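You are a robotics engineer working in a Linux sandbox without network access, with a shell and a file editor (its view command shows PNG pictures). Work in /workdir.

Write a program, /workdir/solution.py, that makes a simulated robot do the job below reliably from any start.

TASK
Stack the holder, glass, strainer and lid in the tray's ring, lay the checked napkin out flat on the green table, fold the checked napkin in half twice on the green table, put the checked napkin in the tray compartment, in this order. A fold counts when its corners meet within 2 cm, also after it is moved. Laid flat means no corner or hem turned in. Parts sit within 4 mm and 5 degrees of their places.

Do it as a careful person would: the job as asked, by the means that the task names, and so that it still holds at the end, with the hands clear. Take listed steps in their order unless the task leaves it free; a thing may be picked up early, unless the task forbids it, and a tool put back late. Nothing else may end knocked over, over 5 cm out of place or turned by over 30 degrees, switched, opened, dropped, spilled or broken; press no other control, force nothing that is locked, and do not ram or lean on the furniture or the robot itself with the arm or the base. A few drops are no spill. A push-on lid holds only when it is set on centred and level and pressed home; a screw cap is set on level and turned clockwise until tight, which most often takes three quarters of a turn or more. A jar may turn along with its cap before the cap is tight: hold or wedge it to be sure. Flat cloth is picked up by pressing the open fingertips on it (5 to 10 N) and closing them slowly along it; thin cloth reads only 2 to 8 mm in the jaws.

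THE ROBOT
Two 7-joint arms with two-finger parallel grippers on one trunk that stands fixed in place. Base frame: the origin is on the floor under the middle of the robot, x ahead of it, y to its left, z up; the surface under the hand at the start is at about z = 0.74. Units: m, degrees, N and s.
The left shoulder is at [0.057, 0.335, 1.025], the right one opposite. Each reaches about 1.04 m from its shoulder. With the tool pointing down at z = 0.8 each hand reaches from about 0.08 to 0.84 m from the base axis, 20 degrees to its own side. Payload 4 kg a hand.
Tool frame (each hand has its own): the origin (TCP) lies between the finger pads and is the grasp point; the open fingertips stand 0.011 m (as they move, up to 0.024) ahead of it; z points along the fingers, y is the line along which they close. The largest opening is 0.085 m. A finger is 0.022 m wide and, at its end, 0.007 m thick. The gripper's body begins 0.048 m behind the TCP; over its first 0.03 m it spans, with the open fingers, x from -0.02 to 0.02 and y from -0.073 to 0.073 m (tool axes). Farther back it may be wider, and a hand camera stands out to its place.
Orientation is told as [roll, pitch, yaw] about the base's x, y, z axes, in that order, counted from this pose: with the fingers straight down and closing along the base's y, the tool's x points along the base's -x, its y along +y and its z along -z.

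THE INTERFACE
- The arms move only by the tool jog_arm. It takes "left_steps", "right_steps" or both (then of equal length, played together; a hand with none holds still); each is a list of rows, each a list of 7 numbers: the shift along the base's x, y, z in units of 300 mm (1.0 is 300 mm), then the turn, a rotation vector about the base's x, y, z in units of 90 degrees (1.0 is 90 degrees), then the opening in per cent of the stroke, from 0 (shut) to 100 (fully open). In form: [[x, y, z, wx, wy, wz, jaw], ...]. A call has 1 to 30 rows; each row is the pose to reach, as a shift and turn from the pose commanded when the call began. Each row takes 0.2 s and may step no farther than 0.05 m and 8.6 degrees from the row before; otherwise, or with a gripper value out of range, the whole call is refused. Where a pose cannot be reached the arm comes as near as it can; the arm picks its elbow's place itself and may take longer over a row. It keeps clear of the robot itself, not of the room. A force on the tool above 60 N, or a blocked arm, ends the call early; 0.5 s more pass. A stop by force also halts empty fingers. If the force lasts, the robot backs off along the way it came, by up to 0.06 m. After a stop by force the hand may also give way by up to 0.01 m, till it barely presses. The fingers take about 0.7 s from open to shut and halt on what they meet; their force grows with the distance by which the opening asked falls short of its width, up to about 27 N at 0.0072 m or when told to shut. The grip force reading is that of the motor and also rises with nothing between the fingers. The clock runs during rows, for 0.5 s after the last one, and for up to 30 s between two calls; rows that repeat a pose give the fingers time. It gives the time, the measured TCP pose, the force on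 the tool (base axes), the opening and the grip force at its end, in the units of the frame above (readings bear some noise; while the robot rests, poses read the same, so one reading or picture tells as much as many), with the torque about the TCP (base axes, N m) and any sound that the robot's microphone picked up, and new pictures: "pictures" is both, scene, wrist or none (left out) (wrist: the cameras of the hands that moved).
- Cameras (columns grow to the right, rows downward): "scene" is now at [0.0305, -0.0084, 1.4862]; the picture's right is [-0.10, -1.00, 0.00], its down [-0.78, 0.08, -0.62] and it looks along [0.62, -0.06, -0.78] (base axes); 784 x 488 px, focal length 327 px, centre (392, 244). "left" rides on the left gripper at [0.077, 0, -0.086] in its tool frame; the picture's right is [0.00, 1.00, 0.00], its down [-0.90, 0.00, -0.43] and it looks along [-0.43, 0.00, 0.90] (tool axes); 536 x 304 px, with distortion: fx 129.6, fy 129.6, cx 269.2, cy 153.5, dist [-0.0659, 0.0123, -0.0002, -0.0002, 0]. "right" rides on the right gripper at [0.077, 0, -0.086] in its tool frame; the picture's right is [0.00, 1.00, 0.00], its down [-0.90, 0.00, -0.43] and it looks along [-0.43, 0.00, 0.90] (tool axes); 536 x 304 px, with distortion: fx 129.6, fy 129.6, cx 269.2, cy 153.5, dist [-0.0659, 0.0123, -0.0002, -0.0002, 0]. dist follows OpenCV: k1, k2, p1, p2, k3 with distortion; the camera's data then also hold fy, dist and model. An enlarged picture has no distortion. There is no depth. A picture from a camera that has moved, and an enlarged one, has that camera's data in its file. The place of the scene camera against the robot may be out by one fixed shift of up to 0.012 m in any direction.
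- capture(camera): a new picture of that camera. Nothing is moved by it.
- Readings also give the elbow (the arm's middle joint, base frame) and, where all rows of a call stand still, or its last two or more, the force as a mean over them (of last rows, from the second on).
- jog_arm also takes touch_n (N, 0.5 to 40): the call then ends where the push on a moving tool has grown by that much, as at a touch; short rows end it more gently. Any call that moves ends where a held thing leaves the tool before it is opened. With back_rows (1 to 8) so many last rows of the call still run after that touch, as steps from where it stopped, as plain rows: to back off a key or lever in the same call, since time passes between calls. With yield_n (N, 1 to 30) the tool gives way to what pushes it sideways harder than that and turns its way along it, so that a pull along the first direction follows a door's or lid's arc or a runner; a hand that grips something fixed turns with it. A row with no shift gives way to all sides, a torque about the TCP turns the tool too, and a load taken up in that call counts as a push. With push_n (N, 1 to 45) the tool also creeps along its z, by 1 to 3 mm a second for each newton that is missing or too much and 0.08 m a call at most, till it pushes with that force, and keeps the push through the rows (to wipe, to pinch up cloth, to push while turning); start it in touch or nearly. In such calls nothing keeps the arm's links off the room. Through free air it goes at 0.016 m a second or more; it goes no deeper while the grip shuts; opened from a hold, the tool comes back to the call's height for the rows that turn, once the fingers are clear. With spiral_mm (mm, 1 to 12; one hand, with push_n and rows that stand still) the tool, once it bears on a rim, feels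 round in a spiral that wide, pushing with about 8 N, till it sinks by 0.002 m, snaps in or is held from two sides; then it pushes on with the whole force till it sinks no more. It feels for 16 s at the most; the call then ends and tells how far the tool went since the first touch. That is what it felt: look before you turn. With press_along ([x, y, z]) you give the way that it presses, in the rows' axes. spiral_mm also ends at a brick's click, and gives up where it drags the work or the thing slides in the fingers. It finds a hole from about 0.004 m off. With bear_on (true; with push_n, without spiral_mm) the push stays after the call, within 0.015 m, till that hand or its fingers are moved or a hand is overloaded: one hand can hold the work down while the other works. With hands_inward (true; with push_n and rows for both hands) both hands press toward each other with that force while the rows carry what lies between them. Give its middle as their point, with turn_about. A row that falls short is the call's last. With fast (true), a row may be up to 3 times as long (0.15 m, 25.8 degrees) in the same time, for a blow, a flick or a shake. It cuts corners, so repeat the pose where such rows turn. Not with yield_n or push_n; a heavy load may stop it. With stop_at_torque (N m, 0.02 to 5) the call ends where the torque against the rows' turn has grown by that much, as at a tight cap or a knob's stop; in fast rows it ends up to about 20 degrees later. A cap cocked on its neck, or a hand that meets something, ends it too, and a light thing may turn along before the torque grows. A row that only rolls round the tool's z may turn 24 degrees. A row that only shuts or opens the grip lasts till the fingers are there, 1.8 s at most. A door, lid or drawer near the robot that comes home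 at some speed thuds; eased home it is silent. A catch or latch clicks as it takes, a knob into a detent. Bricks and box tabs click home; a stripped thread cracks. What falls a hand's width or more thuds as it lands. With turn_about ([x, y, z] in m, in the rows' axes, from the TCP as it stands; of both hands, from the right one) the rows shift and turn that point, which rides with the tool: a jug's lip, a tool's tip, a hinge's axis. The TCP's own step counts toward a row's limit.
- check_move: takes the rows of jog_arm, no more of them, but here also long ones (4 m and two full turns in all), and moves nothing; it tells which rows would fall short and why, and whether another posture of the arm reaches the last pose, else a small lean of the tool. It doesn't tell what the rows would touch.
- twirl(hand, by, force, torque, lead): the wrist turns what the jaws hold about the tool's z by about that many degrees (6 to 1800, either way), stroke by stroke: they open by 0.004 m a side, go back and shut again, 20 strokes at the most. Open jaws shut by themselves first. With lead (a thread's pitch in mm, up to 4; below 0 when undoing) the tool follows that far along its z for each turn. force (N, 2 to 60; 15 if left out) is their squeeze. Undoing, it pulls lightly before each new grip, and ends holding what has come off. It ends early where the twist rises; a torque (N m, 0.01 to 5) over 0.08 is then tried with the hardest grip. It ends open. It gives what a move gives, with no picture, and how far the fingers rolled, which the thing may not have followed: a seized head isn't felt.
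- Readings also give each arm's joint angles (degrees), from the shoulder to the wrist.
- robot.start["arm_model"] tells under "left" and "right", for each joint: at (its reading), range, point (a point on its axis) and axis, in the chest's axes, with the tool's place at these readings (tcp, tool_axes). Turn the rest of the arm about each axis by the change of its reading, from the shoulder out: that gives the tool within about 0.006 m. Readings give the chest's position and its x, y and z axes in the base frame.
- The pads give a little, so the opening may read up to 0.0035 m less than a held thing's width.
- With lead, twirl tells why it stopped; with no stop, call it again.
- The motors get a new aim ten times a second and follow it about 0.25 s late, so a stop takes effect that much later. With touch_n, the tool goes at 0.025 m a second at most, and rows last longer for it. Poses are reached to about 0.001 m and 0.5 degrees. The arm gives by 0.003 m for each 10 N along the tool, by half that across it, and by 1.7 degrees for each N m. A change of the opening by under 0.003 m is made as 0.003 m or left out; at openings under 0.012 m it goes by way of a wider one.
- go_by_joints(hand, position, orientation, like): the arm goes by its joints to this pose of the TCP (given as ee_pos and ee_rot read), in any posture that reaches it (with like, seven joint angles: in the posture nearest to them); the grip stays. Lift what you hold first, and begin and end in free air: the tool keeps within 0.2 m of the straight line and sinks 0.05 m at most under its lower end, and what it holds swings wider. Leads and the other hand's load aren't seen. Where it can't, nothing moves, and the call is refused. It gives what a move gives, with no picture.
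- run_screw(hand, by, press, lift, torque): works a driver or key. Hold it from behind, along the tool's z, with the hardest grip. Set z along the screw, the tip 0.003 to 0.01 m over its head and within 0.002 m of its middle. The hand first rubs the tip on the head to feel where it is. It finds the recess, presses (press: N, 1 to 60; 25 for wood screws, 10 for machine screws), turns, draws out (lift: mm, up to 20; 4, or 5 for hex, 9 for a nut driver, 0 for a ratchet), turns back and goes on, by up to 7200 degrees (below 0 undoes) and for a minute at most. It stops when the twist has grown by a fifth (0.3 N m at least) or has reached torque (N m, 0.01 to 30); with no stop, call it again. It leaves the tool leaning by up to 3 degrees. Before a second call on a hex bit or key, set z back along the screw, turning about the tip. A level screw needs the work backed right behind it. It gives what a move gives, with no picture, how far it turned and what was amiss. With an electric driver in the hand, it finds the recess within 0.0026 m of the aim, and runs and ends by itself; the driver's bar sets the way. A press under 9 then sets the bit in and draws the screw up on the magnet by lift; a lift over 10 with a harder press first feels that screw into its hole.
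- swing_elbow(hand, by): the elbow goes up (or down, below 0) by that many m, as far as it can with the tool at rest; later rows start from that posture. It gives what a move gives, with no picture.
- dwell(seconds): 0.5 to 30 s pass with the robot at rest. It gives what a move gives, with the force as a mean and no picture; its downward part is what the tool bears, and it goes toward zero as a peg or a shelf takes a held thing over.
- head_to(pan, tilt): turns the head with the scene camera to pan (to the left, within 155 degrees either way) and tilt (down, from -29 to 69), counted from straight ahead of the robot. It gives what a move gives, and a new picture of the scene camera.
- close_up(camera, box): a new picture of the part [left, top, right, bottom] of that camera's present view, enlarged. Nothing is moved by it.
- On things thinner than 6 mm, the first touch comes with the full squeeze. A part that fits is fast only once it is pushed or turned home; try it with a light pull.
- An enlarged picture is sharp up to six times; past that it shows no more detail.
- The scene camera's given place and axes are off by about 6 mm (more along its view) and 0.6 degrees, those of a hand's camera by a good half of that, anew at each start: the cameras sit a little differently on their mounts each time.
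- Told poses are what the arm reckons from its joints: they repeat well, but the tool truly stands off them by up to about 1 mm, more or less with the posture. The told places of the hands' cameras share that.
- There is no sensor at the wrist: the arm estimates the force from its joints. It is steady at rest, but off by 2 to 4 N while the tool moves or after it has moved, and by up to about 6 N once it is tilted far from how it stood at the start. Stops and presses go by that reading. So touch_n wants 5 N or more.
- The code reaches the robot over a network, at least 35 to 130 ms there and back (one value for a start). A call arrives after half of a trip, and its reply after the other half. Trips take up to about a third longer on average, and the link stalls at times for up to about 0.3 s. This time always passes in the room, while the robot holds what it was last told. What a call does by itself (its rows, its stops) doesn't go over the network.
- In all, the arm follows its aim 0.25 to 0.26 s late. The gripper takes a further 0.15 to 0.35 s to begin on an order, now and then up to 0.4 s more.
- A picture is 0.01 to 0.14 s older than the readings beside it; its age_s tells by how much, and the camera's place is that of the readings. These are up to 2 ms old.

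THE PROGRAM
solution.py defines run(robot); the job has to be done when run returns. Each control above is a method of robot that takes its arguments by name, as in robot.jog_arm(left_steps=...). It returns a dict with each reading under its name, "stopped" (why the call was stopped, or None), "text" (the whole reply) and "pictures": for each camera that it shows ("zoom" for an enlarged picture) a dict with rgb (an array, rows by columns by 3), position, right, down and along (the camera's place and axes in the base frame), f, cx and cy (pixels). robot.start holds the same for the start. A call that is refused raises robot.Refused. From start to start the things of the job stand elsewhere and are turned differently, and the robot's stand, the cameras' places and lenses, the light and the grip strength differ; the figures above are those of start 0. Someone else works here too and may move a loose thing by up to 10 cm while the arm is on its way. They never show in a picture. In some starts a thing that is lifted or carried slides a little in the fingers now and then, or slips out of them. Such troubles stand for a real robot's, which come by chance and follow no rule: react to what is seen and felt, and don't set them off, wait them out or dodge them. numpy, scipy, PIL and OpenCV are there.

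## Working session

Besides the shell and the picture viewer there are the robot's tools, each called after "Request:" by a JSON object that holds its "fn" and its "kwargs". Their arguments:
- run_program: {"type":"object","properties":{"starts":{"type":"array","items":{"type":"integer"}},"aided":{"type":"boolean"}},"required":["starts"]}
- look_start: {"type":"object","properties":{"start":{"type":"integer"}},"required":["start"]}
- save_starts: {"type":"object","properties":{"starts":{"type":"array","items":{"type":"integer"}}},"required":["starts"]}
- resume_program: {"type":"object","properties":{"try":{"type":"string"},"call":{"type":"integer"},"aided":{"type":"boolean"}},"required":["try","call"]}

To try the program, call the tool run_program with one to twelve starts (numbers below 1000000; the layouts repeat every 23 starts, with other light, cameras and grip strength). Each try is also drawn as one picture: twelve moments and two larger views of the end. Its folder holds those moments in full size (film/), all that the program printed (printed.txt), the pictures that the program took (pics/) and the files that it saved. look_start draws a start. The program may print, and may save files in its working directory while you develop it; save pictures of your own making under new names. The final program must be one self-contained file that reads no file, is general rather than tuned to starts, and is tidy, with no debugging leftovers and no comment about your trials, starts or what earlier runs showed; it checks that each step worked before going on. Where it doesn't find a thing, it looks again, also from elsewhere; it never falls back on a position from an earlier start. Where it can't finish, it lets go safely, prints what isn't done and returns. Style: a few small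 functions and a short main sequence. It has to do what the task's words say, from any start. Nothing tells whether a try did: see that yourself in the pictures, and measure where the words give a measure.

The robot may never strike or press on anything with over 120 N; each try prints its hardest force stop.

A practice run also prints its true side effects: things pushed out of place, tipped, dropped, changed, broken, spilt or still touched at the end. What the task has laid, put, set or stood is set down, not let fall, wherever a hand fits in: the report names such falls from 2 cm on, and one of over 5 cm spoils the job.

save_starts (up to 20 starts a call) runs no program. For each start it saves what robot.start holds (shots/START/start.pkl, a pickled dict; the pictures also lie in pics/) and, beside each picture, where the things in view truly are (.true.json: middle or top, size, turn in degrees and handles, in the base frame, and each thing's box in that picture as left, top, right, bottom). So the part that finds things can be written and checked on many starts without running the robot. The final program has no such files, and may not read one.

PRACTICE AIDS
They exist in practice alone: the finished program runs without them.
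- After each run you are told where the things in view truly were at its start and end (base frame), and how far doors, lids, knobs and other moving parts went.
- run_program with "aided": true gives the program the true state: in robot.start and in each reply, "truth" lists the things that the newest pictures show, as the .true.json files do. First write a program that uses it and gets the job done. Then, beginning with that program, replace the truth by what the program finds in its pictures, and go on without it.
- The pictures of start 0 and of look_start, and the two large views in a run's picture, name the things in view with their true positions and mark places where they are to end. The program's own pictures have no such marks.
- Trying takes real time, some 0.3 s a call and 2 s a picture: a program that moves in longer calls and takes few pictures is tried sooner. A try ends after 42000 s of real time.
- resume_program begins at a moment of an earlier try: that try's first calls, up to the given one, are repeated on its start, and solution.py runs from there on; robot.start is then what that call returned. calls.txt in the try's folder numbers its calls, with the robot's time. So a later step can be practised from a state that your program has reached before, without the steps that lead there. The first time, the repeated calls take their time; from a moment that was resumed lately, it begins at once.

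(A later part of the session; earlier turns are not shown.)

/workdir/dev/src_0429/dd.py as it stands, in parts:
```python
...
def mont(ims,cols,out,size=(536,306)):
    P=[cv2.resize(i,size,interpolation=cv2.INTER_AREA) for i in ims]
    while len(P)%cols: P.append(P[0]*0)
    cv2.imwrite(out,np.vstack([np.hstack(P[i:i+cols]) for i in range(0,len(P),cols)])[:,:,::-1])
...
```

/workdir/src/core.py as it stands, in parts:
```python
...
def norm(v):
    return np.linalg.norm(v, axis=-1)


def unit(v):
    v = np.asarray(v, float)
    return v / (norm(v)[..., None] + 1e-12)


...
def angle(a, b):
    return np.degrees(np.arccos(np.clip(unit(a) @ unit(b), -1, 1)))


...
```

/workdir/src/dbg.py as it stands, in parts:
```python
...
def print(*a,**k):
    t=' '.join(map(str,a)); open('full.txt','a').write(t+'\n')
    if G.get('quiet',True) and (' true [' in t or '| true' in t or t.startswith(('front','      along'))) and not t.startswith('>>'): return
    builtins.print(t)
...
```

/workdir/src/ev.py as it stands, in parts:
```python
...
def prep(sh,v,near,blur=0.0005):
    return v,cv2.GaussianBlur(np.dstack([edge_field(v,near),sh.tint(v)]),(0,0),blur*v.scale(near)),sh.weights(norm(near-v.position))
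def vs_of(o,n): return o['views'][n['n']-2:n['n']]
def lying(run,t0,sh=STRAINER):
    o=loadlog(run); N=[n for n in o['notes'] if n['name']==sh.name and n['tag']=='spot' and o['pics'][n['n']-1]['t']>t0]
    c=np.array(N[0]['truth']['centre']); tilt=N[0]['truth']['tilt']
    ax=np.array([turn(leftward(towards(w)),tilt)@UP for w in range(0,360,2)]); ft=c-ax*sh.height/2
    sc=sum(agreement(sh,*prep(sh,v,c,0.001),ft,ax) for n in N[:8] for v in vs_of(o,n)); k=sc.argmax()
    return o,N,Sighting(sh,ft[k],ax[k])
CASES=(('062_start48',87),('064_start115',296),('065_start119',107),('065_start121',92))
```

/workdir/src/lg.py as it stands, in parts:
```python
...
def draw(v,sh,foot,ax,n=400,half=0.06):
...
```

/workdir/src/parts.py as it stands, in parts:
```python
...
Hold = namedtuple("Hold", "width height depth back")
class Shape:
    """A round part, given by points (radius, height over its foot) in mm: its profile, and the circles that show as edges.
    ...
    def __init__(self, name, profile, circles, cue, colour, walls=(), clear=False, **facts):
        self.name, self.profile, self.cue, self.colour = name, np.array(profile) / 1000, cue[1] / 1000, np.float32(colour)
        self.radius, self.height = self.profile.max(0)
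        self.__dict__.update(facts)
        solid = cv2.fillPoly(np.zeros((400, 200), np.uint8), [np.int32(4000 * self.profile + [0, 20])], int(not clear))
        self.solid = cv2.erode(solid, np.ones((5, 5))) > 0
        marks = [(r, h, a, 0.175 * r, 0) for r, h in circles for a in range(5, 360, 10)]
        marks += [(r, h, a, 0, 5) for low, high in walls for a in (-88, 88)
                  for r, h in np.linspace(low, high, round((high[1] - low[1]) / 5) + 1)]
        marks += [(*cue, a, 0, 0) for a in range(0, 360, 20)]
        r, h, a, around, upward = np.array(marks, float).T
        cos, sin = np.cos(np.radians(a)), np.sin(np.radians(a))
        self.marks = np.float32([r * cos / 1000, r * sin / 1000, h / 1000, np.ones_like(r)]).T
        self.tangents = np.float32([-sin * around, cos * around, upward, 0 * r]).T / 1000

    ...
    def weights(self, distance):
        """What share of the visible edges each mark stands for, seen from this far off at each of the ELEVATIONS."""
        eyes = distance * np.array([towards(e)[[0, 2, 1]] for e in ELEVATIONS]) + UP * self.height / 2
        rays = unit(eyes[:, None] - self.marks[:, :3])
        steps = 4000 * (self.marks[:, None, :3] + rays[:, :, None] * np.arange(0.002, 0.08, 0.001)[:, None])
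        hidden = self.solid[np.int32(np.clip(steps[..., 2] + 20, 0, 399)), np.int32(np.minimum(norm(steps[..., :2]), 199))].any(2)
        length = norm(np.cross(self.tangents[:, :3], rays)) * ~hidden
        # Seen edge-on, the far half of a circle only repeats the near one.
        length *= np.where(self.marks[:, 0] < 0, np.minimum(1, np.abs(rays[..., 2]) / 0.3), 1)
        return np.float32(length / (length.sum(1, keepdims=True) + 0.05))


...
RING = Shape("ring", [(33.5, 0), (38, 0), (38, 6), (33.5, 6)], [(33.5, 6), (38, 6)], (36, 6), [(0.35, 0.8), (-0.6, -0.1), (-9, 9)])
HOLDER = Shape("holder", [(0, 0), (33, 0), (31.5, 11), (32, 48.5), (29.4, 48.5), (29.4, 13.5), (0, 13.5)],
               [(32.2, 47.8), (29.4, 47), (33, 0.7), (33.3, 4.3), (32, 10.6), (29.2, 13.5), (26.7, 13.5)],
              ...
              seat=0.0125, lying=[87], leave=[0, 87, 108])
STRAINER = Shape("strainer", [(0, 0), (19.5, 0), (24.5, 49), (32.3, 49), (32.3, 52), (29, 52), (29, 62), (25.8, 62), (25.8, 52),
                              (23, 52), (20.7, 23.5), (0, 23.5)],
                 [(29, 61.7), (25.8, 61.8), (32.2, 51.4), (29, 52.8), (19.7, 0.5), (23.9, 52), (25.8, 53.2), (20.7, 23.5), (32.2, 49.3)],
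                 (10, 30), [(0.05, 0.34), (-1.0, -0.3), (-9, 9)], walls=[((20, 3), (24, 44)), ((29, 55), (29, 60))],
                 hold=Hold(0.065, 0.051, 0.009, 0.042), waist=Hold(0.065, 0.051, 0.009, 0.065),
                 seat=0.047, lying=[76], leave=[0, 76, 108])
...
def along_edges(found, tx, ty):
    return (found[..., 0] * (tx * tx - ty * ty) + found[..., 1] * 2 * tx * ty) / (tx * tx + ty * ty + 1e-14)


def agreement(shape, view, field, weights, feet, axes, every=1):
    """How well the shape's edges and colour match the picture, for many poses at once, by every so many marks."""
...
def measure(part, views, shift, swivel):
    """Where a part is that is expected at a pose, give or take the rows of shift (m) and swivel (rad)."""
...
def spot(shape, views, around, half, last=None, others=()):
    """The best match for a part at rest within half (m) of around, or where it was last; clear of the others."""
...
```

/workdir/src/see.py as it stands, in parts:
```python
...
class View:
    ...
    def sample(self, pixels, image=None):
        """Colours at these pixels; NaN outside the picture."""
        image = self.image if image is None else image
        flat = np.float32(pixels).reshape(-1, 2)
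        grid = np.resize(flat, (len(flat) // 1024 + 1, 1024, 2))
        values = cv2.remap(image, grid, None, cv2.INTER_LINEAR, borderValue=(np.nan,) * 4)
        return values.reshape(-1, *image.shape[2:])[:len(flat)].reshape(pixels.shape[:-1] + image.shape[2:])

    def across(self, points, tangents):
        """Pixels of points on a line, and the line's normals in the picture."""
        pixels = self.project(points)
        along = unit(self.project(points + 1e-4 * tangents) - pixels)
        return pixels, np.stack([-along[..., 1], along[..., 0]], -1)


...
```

```bash
cd /workdir/src && cat dbg.py ev.py sheet.py xd.py lg.py
```

```text
import pickle, time, traceback
def truth(r): return {t['name']:t for t in r.get('truth',[])}
def show(a,h,tag=''):
    l=a.state; print(f"{l['time_s']} {tag} {h} p={l[h+'_ee_pos']} r={l[h+'_ee_rot']} F={l[h+'_force']} w={l[h+'_gripper_width']} g={l[h+'_gripper_force']}")
def pack(pic):
    d={k:v for k,v in pic.items() if k!='rgb'}; d['png']=cv2.imencode('.png',pic['rgb'])[1]; return d
np.set_printoptions(precision=4,suppress=True,linewidth=170)
NAMES={'holder':'glass holder','glass':'tea glass','strainer':'tea strainer','lid':'strainer lid','ring':'tea tray'}
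LOG={'pics':[],'notes':[]}; TRUTH={}; G={}
def now(): return G['arms'].state['time_s']
def spy(robot):
    orig=robot.close_up
    class R:
        def __getattr__(s,k): return getattr(robot,k)
        def close_up(s,**kw):
            r=orig(**kw); d=pack(r['pictures']['zoom']); d.update(cam=kw['camera'],box=kw['box'],truth=truth(r),t=now()); LOG['pics'].append(d); TRUTH.update(truth(r)); return r
        def jog_arm(s,**kw):
            r=robot.jog_arm(**kw)
            if r['stopped'] and 'touch_n' not in kw: print(r['time_s'],'  STOP',r['stopped'][:160])
            for x in r['text'].split('\n'):
                if 'reach' in x or 'sound' in x.lower() or 'left the' in x: print(r['time_s'],'  !',x[:160])
            return r
        def go_by_joints(s,**kw): print(now(),'  BY JOINTS',kw['hand']); return robot.go_by_joints(**kw)
    TRUTH.update(truth(robot.start)); LOG['truth0']=dict(TRUTH); LOG['start']={k:pack(v) for k,v in robot.start['pictures'].items()}
    return R()
def hook(owner,name,after=None,before=None):
    get,put=(owner.__getitem__,owner.__setitem__) if isinstance(owner,dict) else (lambda k:getattr(owner,k),lambda k,v:setattr(owner,k,v))
    f=get(name)
    def g(*a,**k):
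        if before: before(*a,**k)
        r=f(*a,**k)
        if after:
            try: after(r,*a,**k)
            except Exception: traceback.print_exc()
        return r
    put(name,g)
def note(tag,part,ref=None):
    t=TRUTH.get(NAMES[part.shape.name])
    LOG['notes'].append(dict(tag=tag,name=part.shape.name,n=len(LOG['pics']),foot=part.foot,axis=part.axis,truth=t,pose=G['arms'].pose('left'),ref=ref))
    print(f"{now()} {tag} {part.shape.name} mid {part.middle} tilt {angle(part.axis,UP):.1f} sc {part.score:.2f}",'' if part.handle is None else 'h %.0f'%heading(part.handle),'' if ref is None else f'off {np.round((part.foot-ref)*1000,1)}','| true',t and (t.get('centre'),t.get('tilt'),t.get('yaw')))
def dump():
    LOG.update(fix=G['eyes'].fix,green=G['eyes'].green)
    if 'f' in G: LOG.update(tray=G['f'].tray,marks=G['f'].marks)
    pickle.dump(LOG,open('log.pkl','wb'))
def corners():
    t=TRUTH.get('checked napkin')
    if not t: return None,''
    c=np.array(t['own_corners']); return c,f"true {c.tolist()} sides {np.round(norm(c-np.roll(c,-1,0))*1000)} diag {np.round(norm(c[:2]-c[2:])*1000)} top {t['top_z']} open {t['lies_open']}"
def seen(n,f):
    c,txt=corners(); LOG['notes'].append(dict(tag='look',name='napkin',n=len(LOG['pics']),corners=n.corners,truth=TRUTH.get('checked napkin')))
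    e='' if c is None or n.share<0.53 else np.round([(q-c[norm(c-q).argmin()])[:2]*1000 for q in n.corners]).astype(int).tolist()
    print(f"{now()} look {txt}\n      seen {np.round(n.corners[:,:2],3).tolist() if c is None or n.share<0.53 else ''} share {n.share:.3f} err {e} checks {[round(float(np.ptp(n.ruler(k)[1])),2) for k in range(4)]} sharp {[round(float(n.sharpness(k))*1000,1) for k in range(4)]}")
def peek(f,tag):
    f.eyes.look('scene',f.middle+[0,0.05,0.04],0.25); c,txt=corners()
    LOG['notes'].append(dict(tag=tag,name='napkin',n=len(LOG['pics']),corners=None,truth=TRUTH.get('checked napkin'))); print(now(),tag,txt); return c
def pinched(r,f,holds,*a,**k):
    A=f.arms; hs=list(holds); way=unit(holds['right'][0]-holds['left'][0]) if len(hs)==2 else towards(-90)
    print(now(),'pinch',r,[(A.width(h),A.state[h+'_gripper_force'],A.state[h+'_force'][2]) for h in hs],'drift',[round(float((f.tips(h)-holds[h][0])@leftward(way))*1000,1) for h in hs])
    c=peek(f,'pinched')
    if c is not None: print('      along',np.round((c-f.tips('left'))@leftward(way)*1000).tolist())
    if len(hs)==1: rel('scooped')
def rel(tag):
    c,_=corners()
    if c is None: return
    d=lambda a,b:np.round((c[a]-c[b])*1000).astype(int).tolist()
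    print(f'>> {tag}: c3-c0 {d(3,0)} c2-c1 {d(2,1)} c1-c0 {d(1,0)} c2-c0 {d(2,0)} max {round(max(norm(a-b) for a in c for b in c)*1000)}')
def sighted(r,f,ends,mark,*a):
    print(now(),'sight',mark,'shift',None if r is None else [np.round((a-b)[:2]*1000,1).tolist() for a,b in zip(r,ends)],'ends',None if r is None else np.round(r,4)[:,:2].tolist())
    if r is not None and norm(r[0]-r[1])<0.2:
        v=G['view']; w=unit(r[0]-r[1]); hem=f.marks[0]-5.34
        s=[way_to_mark(v,r[1]+0.045*w,w,sg*leftward(w),hem+0.045/CHECK) for sg in (1,-1)]; print('      stagger',np.round(np.array(s)*1000,1))
def swung(r,f,stations,**k):
    if k.get('pull'): peek(f,'hang'); rel('hang'); print('      grips',[(f.arms.width(h),f.arms.state[h+'_gripper_force']) for h in HANDS])
def watch(arms,tray):
    st=Sighting(Shape('s',[(34,0),(34,132)],[(1,1)],(1,1),[(0,1)]*3,clear=True),on_tray(tray,RING_PLACE),UP); rows=arms.rows
    def spied(paths,step,swing):
        r=rows(paths,step,swing)
        for h in r:
            g=min(st.gap(hand_points(p,a,j/100*STROKE)) for p,a,j in r[h])
            if g<0.028: print(f'{now()}   NEAR stack {h} {g:.3f}')
        return r
    arms.rows=spied
def hooks():
    g=globals()
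    hook(Arms,'__init__',lambda r,a,*_:G.update(arms=a)); hook(Eyes,'__init__',lambda r,e,*_:G.update(eyes=e))
    hook(Eyes,'look',lambda r,*a:G.update(view=r))
    hook(g,'survey',lambda r,a,e:print(now(),'tray',r,{k:np.round(v*1000,1).tolist() for k,v in e.fix.items()},(TRUTH.get('tea tray') or {}).get('centre')))
    hook(g,'fit_tray',lambda r,v,k=None:G.setdefault('trays',[]).append(r and np.round(r[0]*[1000,1000,1],1).tolist()))
    hook(Stacker,'build',lambda r,s:print('trays',G['trays']))
    hook(g,'measure',lambda r,p,*a:note('measure',r,p.foot)); hook(g,'spot',lambda r,*a:note('spot',r))
    hook(Stacker,'pick',lambda r,s,p,h,a:show(s.arms,'left',('picked' if r else 'MISSED')+(' top' if h is p.shape.hold else ' WAIST')))
    hook(Stacker,'lower',lambda r,s,p:show(s.arms,'left','lowered' if r else 'NOT HOME'))
    hook(Stacker,'seated',lambda r,s,sh:print(now(),'seated',sh.name,r,'real',round(time.time()-G['t0'])))
    hook(Folder,'__init__',lambda r,f,a,e,t:(G.update(f=f),watch(a,t),print('front',f.front,'left',f.left)))
    hook(Folder,'look',seen); hook(Folder,'pinch',pinched); hook(Folder,'sight',sighted); hook(Folder,'swing',swung)
    hook(Folder,'press_on',lambda r,*a:r or print(now(),'MOVED'))
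    for k in ('lay_flat','fold_once','fold_again','put_away'): hook(Folder,k,lambda r,f,k=k:(print(now(),'==',k,'done; real',round(time.time()-G['t0'])),k=='lay_flat' or rel(k)))
def resume(robot,run):
    import glob
    o=pickle.load(open(glob.glob(f'/workdir/runs/{run}*/log.pkl')[0],'rb'))
    st=dict(robot.dwell(seconds=0.5)); st['pictures']={c:robot.capture(camera=c)['pictures'][c] for c in CAMERAS}
    robot.start=st; arms=Arms(robot); eyes=Eyes(robot,arms); eyes.fix=o['fix']; eyes.green=o['green']
    return arms,eyes,o
job=run
def run(robot):
    G['t0']=time.time(); robot=spy(robot); hooks()
    try: dev(robot)
    except Trouble as e: print('TROUBLE',e)
    finally: dump(); print('real',time.time()-G['t0'])
def dev(robot): job(robot)
def folder(robot,run,look=True):
    arms,eyes,o=resume(robot,run); sb=Folder.stand_back; Folder.stand_back=lambda s:None
    tf=table_front; globals()['table_front']=lambda v,t:round((t[0]-0.205)/0.025)*0.025-0.002
    f=Folder(arms,eyes,o['tray']); Folder.stand_back=sb; f.marks=o['marks']
    if look: f.look()
    return f

import builtins
def print(*a,**k):
    t=' '.join(map(str,a)); open('full.txt','a').write(t+'\n')
    if G.get('quiet',True) and (' true [' in t or '| true' in t or t.startswith(('front','      along'))) and not t.startswith('>>'): return
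    builtins.print(t)
def variant():
    import glob
    done=''.join(open(p).read() for p in glob.glob('/workdir/runs/0[3-9]*/printed.txt')+glob.glob('/workdir/runs/[1-9]*/printed.txt'))
    for k,v in V.items():
        if f'VARIANT {k} ' not in done: print('VARIANT',k,v); return v
    raise Trouble('no variant left')
exec(open('sheet.py').read())
def prep(sh,v,near,blur=0.0005):
    return v,cv2.GaussianBlur(np.dstack([edge_field(v,near),sh.tint(v)]),(0,0),blur*v.scale(near)),sh.weights(norm(near-v.position))
def vs_of(o,n): return o['views'][n['n']-2:n['n']]
def lying(run,t0,sh=STRAINER):
    o=loadlog(run); N=[n for n in o['notes'] if n['name']==sh.name and n['tag']=='spot' and o['pics'][n['n']-1]['t']>t0]
    c=np.array(N[0]['truth']['centre']); tilt=N[0]['truth']['tilt']
    ax=np.array([turn(leftward(towards(w)),tilt)@UP for w in range(0,360,2)]); ft=c-ax*sh.height/2
    sc=sum(agreement(sh,*prep(sh,v,c,0.001),ft,ax) for n in N[:8] for v in vs_of(o,n)); k=sc.argmax()
    return o,N,Sighting(sh,ft[k],ax[k])
CASES=(('062_start48',87),('064_start115',296),('065_start119',107),('065_start121',92))
exec(open('lg.py').read())
def sheet(runs,t0=0,t1=1e9,cols=3,size=(520,325),crop=0.12,cams=CAMERAS):
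    ims=[]
    for r in runs:
        P=loadlog(r)['pics']; last=None
        for p in P:
            if t0<p['t']<t1 and p['cam'] in cams and (p['cam'],p['t'])!=last:
                im=unpack(p)['rgb']; h,w=im.shape[:2]; last=p['cam'],p['t']
                if p['cam']=='scene': im=im[int(h*crop):int(h*(1-crop)),int(w*crop):int(w*(1-crop))]
                im=cv2.resize(im,size,interpolation=cv2.INTER_AREA); cv2.putText(im,f"{r} {p['t']}",(5,18),0,0.6,(255,255,255),2); ims.append(im)
    mont(ims,cols,'/tmp/a.png',size); print(len(ims))
DROPS={'holder':0,'glass':0,'strainer':3,'lid':4}
def dev(robot):
    rng=np.random.default_rng(int(1e4*robot.start['left_ee_pos'][0]+1e4*robot.start['right_ee_pos'][2]))
    class R:
        def __getattr__(s,k): return getattr(robot,k)
        def jog_arm(s,**kw):
            if G.get('drop') is None: return robot.jog_arm(**kw)
            rows=kw['left_steps']
            if G['drop']>=len(rows): G['drop']-=len(rows); return robot.jog_arm(**kw)
            k=G['drop']; G['drop']=None; jaw=min(100,100*(G['arms'].width('left')+0.006)/STROKE)
            rows=rows[:k]+[r[:6]+[jaw] for r in (rows+rows[-1:]*3)[k:k+3]]
            r=dict(robot.jog_arm(left_steps=rows)); r['stopped']='the held thing left the tool'; print(now(),'DROP at',r['left_ee_pos']); return r
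    def arm(s,part):
        if DROPS[part.shape.name]>0: DROPS[part.shape.name]-=1; G['drop']=int(rng.integers(0,{'holder':5,'glass':6,'strainer':8,'lid':9}[part.shape.name]))
    hook(Stacker,'place',before=arm); hook(Stacker,'line_up',before=lambda *a:G.update(drop=None))
    r=R(); arms=Arms(r); eyes=Eyes(r,arms); st=Stacker(arms,eyes,survey(arms,eyes)); G['quiet']=True
    st.build(); st.check()
exec(''.join(open(f).read() for f in open('ALL').read().split()))
import sys,time,glob; from dd import *
np.set_printoptions(precision=4,suppress=True,linewidth=150)
def loadlog(f):
    if not f.endswith('.pkl'): f=glob.glob(f'/workdir/runs/{f}*/log.pkl')[0]
    o=pickle.load(open(f,'rb')); g=lambda c:o['green']['left'] if o['green'].get(c) is None else o['green'][c]
    o['views']=[View(unpack(p),g(p['cam']),o['fix'].get(p['cam'],np.zeros(6))) for p in o['pics']]; return o
SH={s.name:s for s in PARTS}
def rgb(v): return (v.image*[100,120,100]).clip(0,255).astype(np.uint8).copy()
def draw(v,sh,foot,ax,n=400,half=0.06):
    c=foot+ax*sh.height/2; u=v.project(c); s=half*v.f/norm(c-v.position); k=n/(2*s)
    M=np.array([[k,0,n/2-k*u[0]],[0,k,n/2-k*u[1]]]); im=(cv2.warpAffine(v.image,M,(n,n),flags=cv2.INTER_CUBIC)*[100,120,100]).clip(0,255).astype(np.uint8).copy()
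    d=v.position-foot; e=unit(d-(d@ax)*ax); P=sh.marks@np.array([e,np.cross(ax,e),ax,foot])
    e=np.degrees(np.arctan2(d@ax-sh.height/2,norm(d-(d@ax)*ax))); W=sh.weights(norm(c-v.position))[int((e+92)/4)]
    for u,w in zip(v.project(P)*k+M[:,2],W):
        if w>0.0003 and np.isfinite(u).all() and abs(u).max()<1e4: cv2.circle(im,tuple(map(int,u.round())),1,(255,0,255),-1)
    return im
```

```bash
cd /workdir/src && cat dd.py && python3 - <<'EOF'
exec(open('ev.py').read())
ims=[]
for run,t0 in CASES:
    o,N,p=lying(run,t0)
    print(run,len(N),p.foot,p.axis,[round(o['pics'][n['n']-1]['t']) for n in N])
    for n in N[:2]:
        for v in vs_of(o,n): ims.append(draw(v,STRAINER,p.foot,p.axis,n=380,half=0.055))
mont(ims,4,'/tmp/a.png',(380,380))
EOF
```

```text
import pickle,cv2,numpy as np,glob
def unpack(d):
    d=dict(d); d['rgb']=cv2.imdecode(d.pop('png'),cv2.IMREAD_UNCHANGED); return d
def load(path):
    o=pickle.load(open(path,'rb')); o['views']={k:unpack(v) for k,v in o['views'].items()}; o['start']={k:unpack(v) for k,v in o['start'].items()}
    return o
def mont(ims,cols,out,size=(536,306)):
    P=[cv2.resize(i,size,interpolation=cv2.INTER_AREA) for i in ims]
    while len(P)%cols: P.append(P[0]*0)
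    cv2.imwrite(out,np.vstack([np.hstack(P[i:i+cols]) for i in range(0,len(P),cols)])[:,:,::-1])
def calibrated(f,ns):
    o=load(f); V=o['views']; g={'scene':ns['table_green'](o['start']['scene']),'left':ns['table_green'](V['full'])}
    vs={'scene':[ns['View'](V['tray'],g['scene'])],'left':[ns['View'](V[k],g['left']) for k in V if k.startswith('cal')]}
    tray,fix=ns['fit_tray'](vs,True)
    W={k:ns['View'](v,g[v['cam']],fix[v['cam']]) for k,v in V.items()}
    return o,tray,W
062_start48 57 [0.5758 0.2512 0.7715] [-0.9609 -0.135   0.2419] [89, 93, 95, 98, 101, 106, 111, 114, 118, 121, 126, 131, 134, 137, 141, 145, 150, 153, 156, 159, 164, 167, 173, 176, 178, 181, 186, 191, 194, 197, 200, 205, 210, 213, 216, 218, 223, 229, 232, 236, 238, 244, 249, 252, 255, 258, 263, 268, 270, 273, 276, 281, 286, 289, 292, 294, 299]
064_start115 7 [0.533  0.376  0.7595] [-0.8403  0.4851  0.2419] [300, 305, 308, 312, 316, 318, 323]
065_start119 15 [0.5778 0.2343 0.7715] [ 0.9415 -0.2347  0.2419] [112, 121, 129, 137, 144, 152, 160, 168, 176, 184, 193, 201, 208, 216, 223]
065_start121 15 [0.7111 0.1609 0.7655] [0.965  0.1014 0.2419] [96, 104, 114, 121, 131, 139, 148, 156, 166, 173, 183, 191, 200, 208, 218]
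```

View /tmp/a.png

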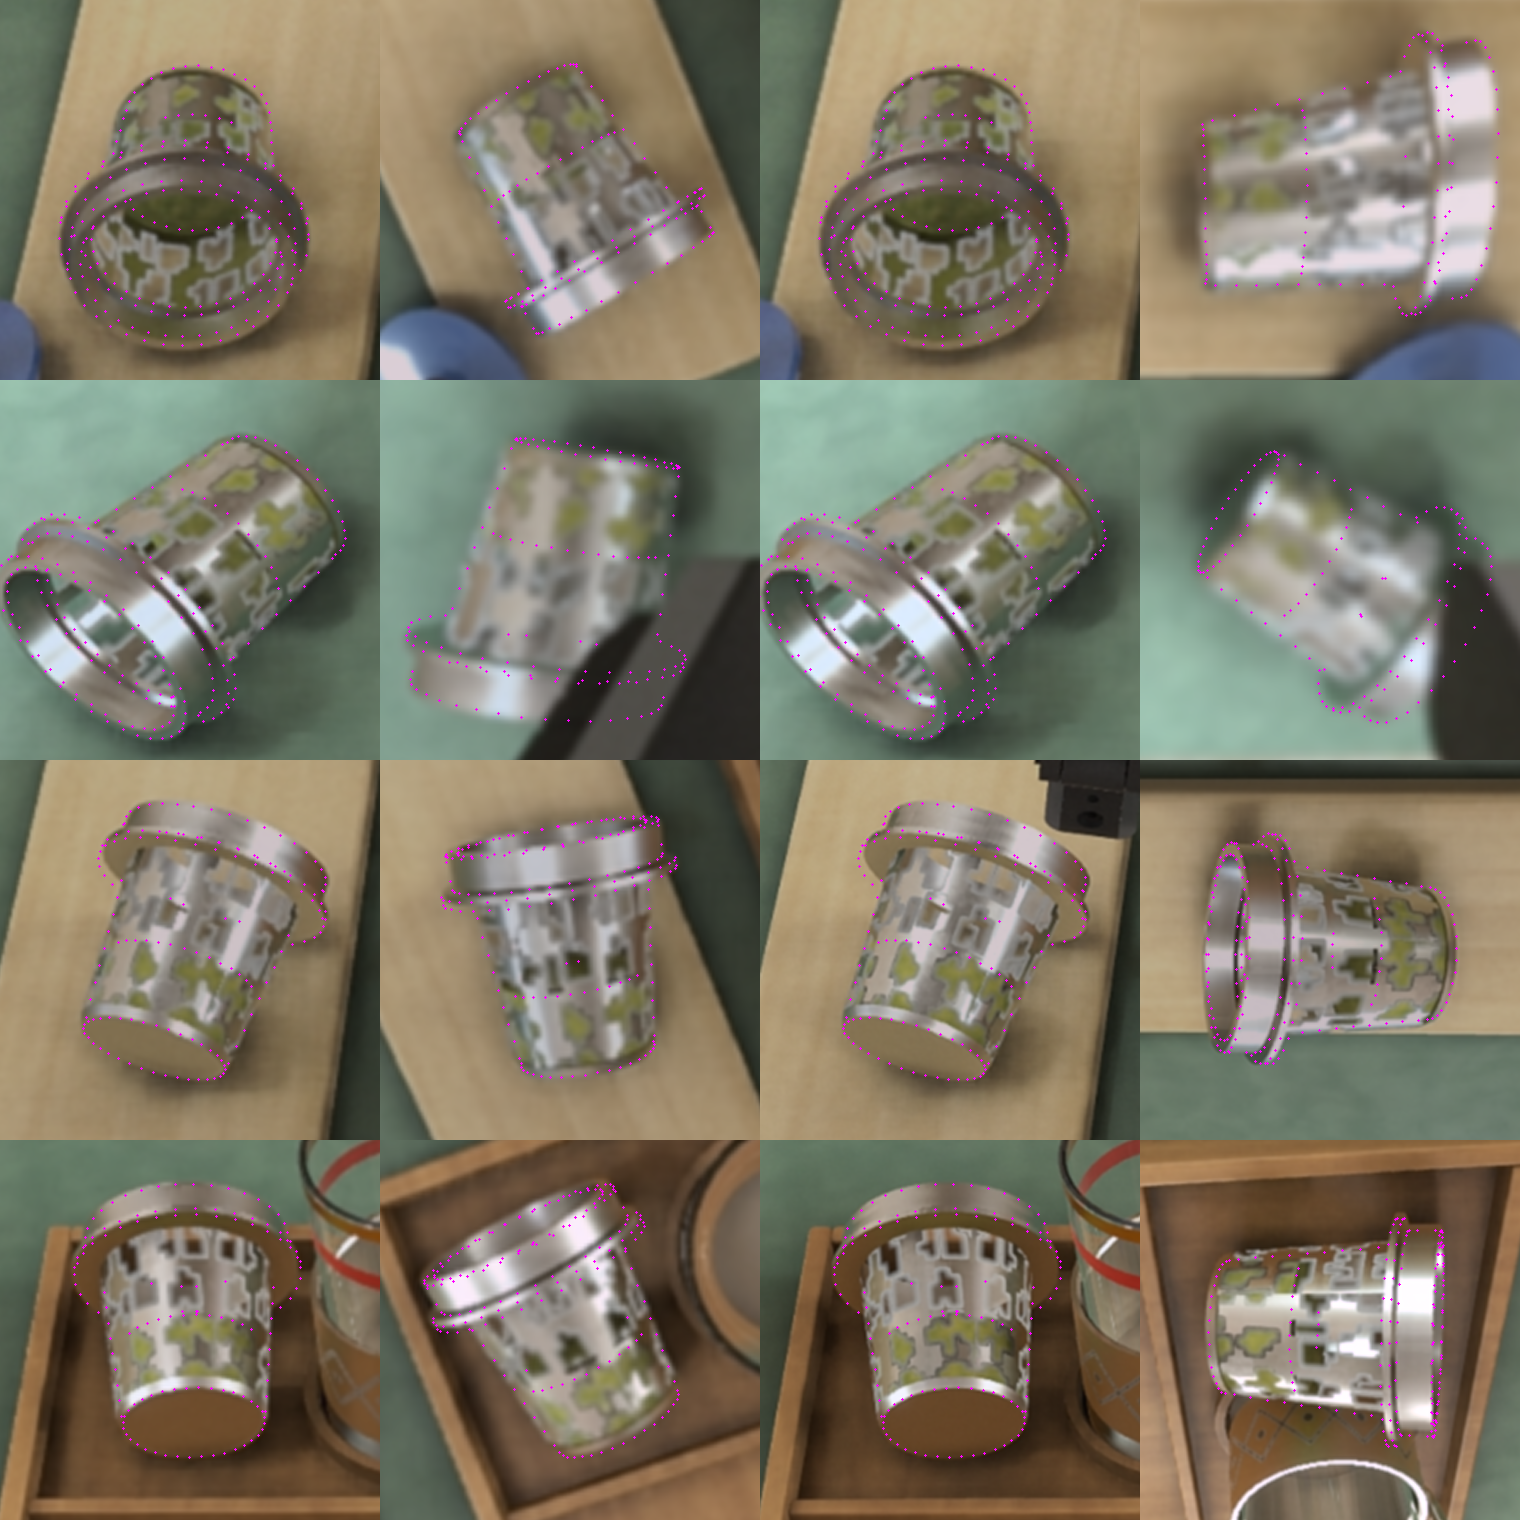

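```bash
cd /workdir/src && python3 - <<'EOF'
s=open('parts.py').read()
s=s.replace("cv2.erode(solid, np.ones((5, 5)))","cv2.erode(solid, np.ones((3, 3)))")
s=s.replace("np.arange(0.002, 0.08, 0.001)[:, None])","np.arange(0.0005, 0.07, 0.0005, dtype=np.float32)[:, None])")
s=s.replace("rays = unit(eyes[:, None] - self.marks[:, :3])","rays = np.float32(unit(eyes[:, None] - self.marks[:, :3]))")
s=s.replace("(31.5, 11), (32, 48.5), (29.4, 48.5)","(31.5, 11), (31.5, 48.5), (29.4, 48.5)")
s=s.replace("(0, 0), (19.5, 0), (24.5, 49), (32.3, 49), (32.3, 52), (29, 52)","(0, 0), (19.5, 0), (24.4, 49), (32.3, 49), (32.3, 52), (29, 52)")
open('parts.py','w').write(s)
EOF
python3 - <<'EOF'
exec(open('ev.py').read())
import copy
def circ_score(sh,v,field,foot,ax,R,H):
    # mean match along visible part of circle (r,h)
    out=np.zeros((len(H),len(R))); vis=out.copy()
    d=v.position-foot; e=unit(d-(d@ax)*ax); F=np.array([e,np.cross(ax,e),ax]); eye=F@d
    a=np.radians(np.arange(5,360,10))
    for i,h in enumerate(H):
        P=np.stack(np.broadcast_arrays(R[:,None]*np.cos(a),R[:,None]*np.sin(a),h+0*a),-1)/1000; T=np.stack([-np.sin(a),np.cos(a),0*a],-1)
        rays=unit(eye-P); st=4000*(P[:,:,None]+rays[:,:,None]*np.arange(0.003,0.07,0.001)[:,None])
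        hid=sh.solid[np.int32(np.clip(st[...,2]+20,0,399)),np.int32(np.minimum(norm(st[...,:2]),199))].any(2)
        px,nm=v.across(foot+P@F,np.broadcast_to(T@F,P.shape)); m=along_edges(np.nan_to_num(v.sample(px,field)),nm[...,1],-nm[...,0])
        w=norm(np.cross(T,rays))*~hid; out[i]=(m*w).sum(1); vis[i]=w.sum(1)
    return out,vis
R=np.arange(15,36,0.5); H=np.arange(-3,66,0.5); maps=[]
for run,t0 in CASES:
    o,N,p=lying(run,t0); S=0;V=0
    for n in N[:4]:
        vs=vs_of(o,n); q=measure(p,vs,0.001*np.eye(3),0.03*np.eye(3)); print(run,round(q.score,2),np.round((q.middle-p.middle)*1000,1),round(angle(q.axis,p.axis),1))
        for v in vs:
            s,w=circ_score(STRAINER,v,prep(STRAINER,v,p.middle,0.0003)[1],q.foot,q.axis,R,H); S=S+s; V=V+w
    maps.append(S/(V+10))
maps.append(np.mean(maps,0))
ims=[]
for m in maps:
    im=cv2.applyColorMap(np.uint8(np.clip(m[::-1]*300+60,0,255)),cv2.COLORMAP_JET)[:,:,::-1]; im=cv2.resize(im,None,fx=6,fy=6,interpolation=cv2.INTER_NEAREST).copy()
    for r in range(15,36,5): cv2.putText(im,str(r),(int((r-15)*12),12),0,0.4,(255,255,255),1); im[::6,int((r-15)*12+3)]=255
    for h in range(0,66,5): y=int((65.5-h)*12+3); cv2.putText(im,str(h),(0,y),0,0.4,(255,255,255),1); im[y,::6]=255
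    ims.append(im)
cv2.imwrite('/tmp/a.png',np.hstack(ims)[:,:,::-1])
EOF
```

```text
062_start48 0.25 [-0.6  0.6 -0.8] 1.8
062_start48 0.23 [-0.5  0.3 -1. ] 0.9
062_start48 0.17 [-0.8  0.5 -0.3] 1.4
062_start48 0.02 [-0.1  0.5 -0.4] 0.9
064_start115 0.18 [-0.1  0.7 -0.3] 1.0
064_start115 0.17 [ 0.2  1.1 -0.6] 0.7
064_start115 0.0 [0. 0. 0.] 0.0
064_start115 0.17 [-0.2  0.7 -0. ] 0.9
065_start119 0.24 [ 0.3 -0.4  0.4] 0.9
065_start119 0.3 [ 0.6 -0.3  0.3] 0.8
065_start119 0.23 [ 1.1  0.4 -0.3] 1.2
065_start119 0.28 [ 0.  -0.4  0.2] 1.1
065_start121 0.31 [ 1.3  0.1 -0.7] 1.4
065_start121 0.36 [-0.   0.6 -0.3] 0.8
065_start121 0.35 [ 0.6  0.7 -0.3] 0.2
065_start121 0.37 [-0.1  0.6 -0.2] 0.7
```

View /tmp/a.png

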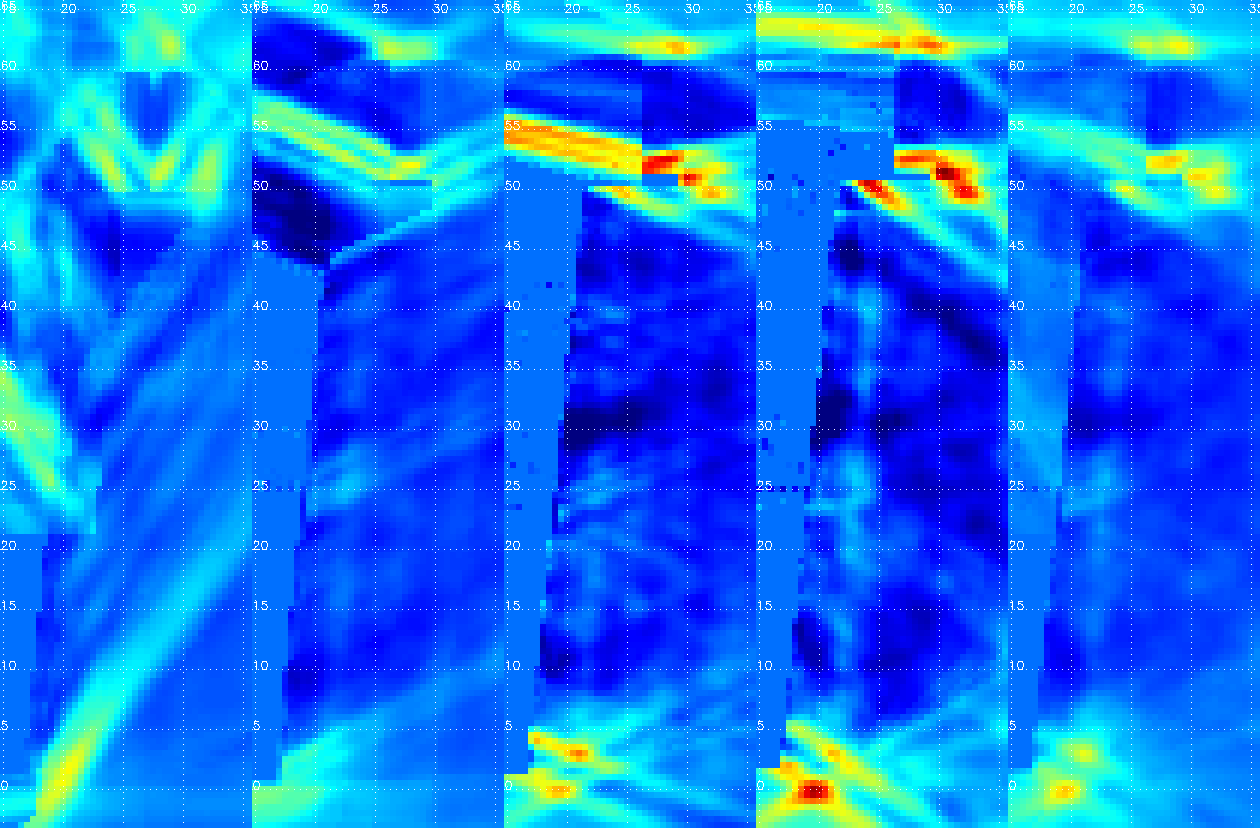

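```bash
cd /workdir/src && python3 - <<'EOF'
s=open('parts.py').read()
a=s.index('STRAINER = Shape('); b=s.index("                 hold=Hold(0.065, 0.051")
s=s[:a]+'''STRAINER = Shape("strainer", [(0, 0), (19.5, 0), (20.9, 3), (24.2, 49.4), (31.8, 49.4), (31.8, 51.6), (29, 52), (29, 62), (25.8, 62),
                              (25.8, 52), (23, 52), (20.7, 23.5), (0, 23.5)],
                 [(29, 61.8), (25.8, 61.8), (31.8, 51.4), (31.8, 49.5), (29, 52.5), (25.8, 53.2), (23.9, 52), (24.3, 49.4), (20.7, 23.5),
                  (21, 3), (19.5, 0)],
                 (10, 25), [(0.05, 0.34), (-1.0, -0.3), (-9, 9)], walls=[((21, 5), (24, 45)), ((29, 55), (29, 60))],
'''+s[b:]
open('parts.py','w').write(s)
EOF
cat > ev2.py <<'EOF'
exec(open('ev.py').read())
def test_cases(k=5):
    ims=[]
    for run,t0 in CASES:
        o,N,p=lying(run,t0)
        for n in N[:k]:
            vs=vs_of(o,n); q=measure(p,vs,0.001*np.eye(3),0.03*np.eye(3)); t=time.time()
            s=spot(STRAINER,vs,p.middle,0.12)
            per=[round(float(agreement(STRAINER,*prep(STRAINER,v,p.middle),q.foot[None],q.axis[None])[0]),2) for v in vs]
            print(run,'true',per,'spot',round(float(s.score),2),'err',round(norm(s.middle-p.middle)*1000,1),round(angle(s.axis,p.axis),1),f'{time.time()-t:.1f}s')
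            if norm(s.middle-p.middle)>0.004 or angle(s.axis,p.axis)>8: ims+=[draw(v,STRAINER,s.foot,s.axis,n=300,half=0.07) for v in vs]
    if ims: mont(ims[:20],4,'/tmp/a.png',(300,300))
EOF
python3 - <<'EOF'
exec(open('ev2.py').read()); test_cases()
EOF
```

```text
062_start48 true [0.37, 0.14] spot 0.3 err 1.5 1.0 4.2s
062_start48 true [0.34, 0.12] spot 0.28 err 2.4 0.7 3.7s
062_start48 true [0.34, 0.0] spot 0.24 err 1.6 1.0 4.1s
062_start48 true [0.05, 0.02] spot 0.0 err 31.0 76.0 0.2s
062_start48 true [0.35, 0.2] spot 0.31 err 1.2 1.0 3.6s
064_start115 true [0.33, 0.1] spot 0.26 err 1.2 1.4 3.6s
064_start115 true [0.29, 0.11] spot 0.24 err 2.0 1.2 3.8s
064_start115 true [0.0, 0.0] spot 0.0 err 31.0 76.0 0.2s
064_start115 true [0.3, 0.09] spot 0.24 err 1.1 1.1 3.5s
064_start115 true [0.0, 0.0] spot 0.0 err 31.0 76.0 0.2s
065_start119 true [0.31, 0.24] spot 0.29 err 0.9 1.3 4.2s
065_start119 true [0.33, 0.39] spot 0.37 err 0.8 1.0 4.4s
065_start119 true [0.26, 0.37] spot 0.34 err 0.8 0.9 4.2s
065_start119 true [0.34, 0.39] spot 0.37 err 0.7 1.2 4.3s
065_start119 true [0.34, 0.33] spot 0.34 err 0.8 1.0 4.2s
065_start121 true [0.39, 0.3] spot 0.36 err 2.3 0.8 4.1s
065_start121 true [0.43, 0.4] spot 0.42 err 0.9 0.7 4.0s
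065_start121 true [0.42, 0.37] spot 0.4 err 1.2 0.5 5.0s
065_start121 true [0.43, 0.42] spot 0.43 err 0.8 0.8 4.1s
065_start121 true [0.42, 0.37] spot 0.4 err 1.1 0.5 4.9s
```

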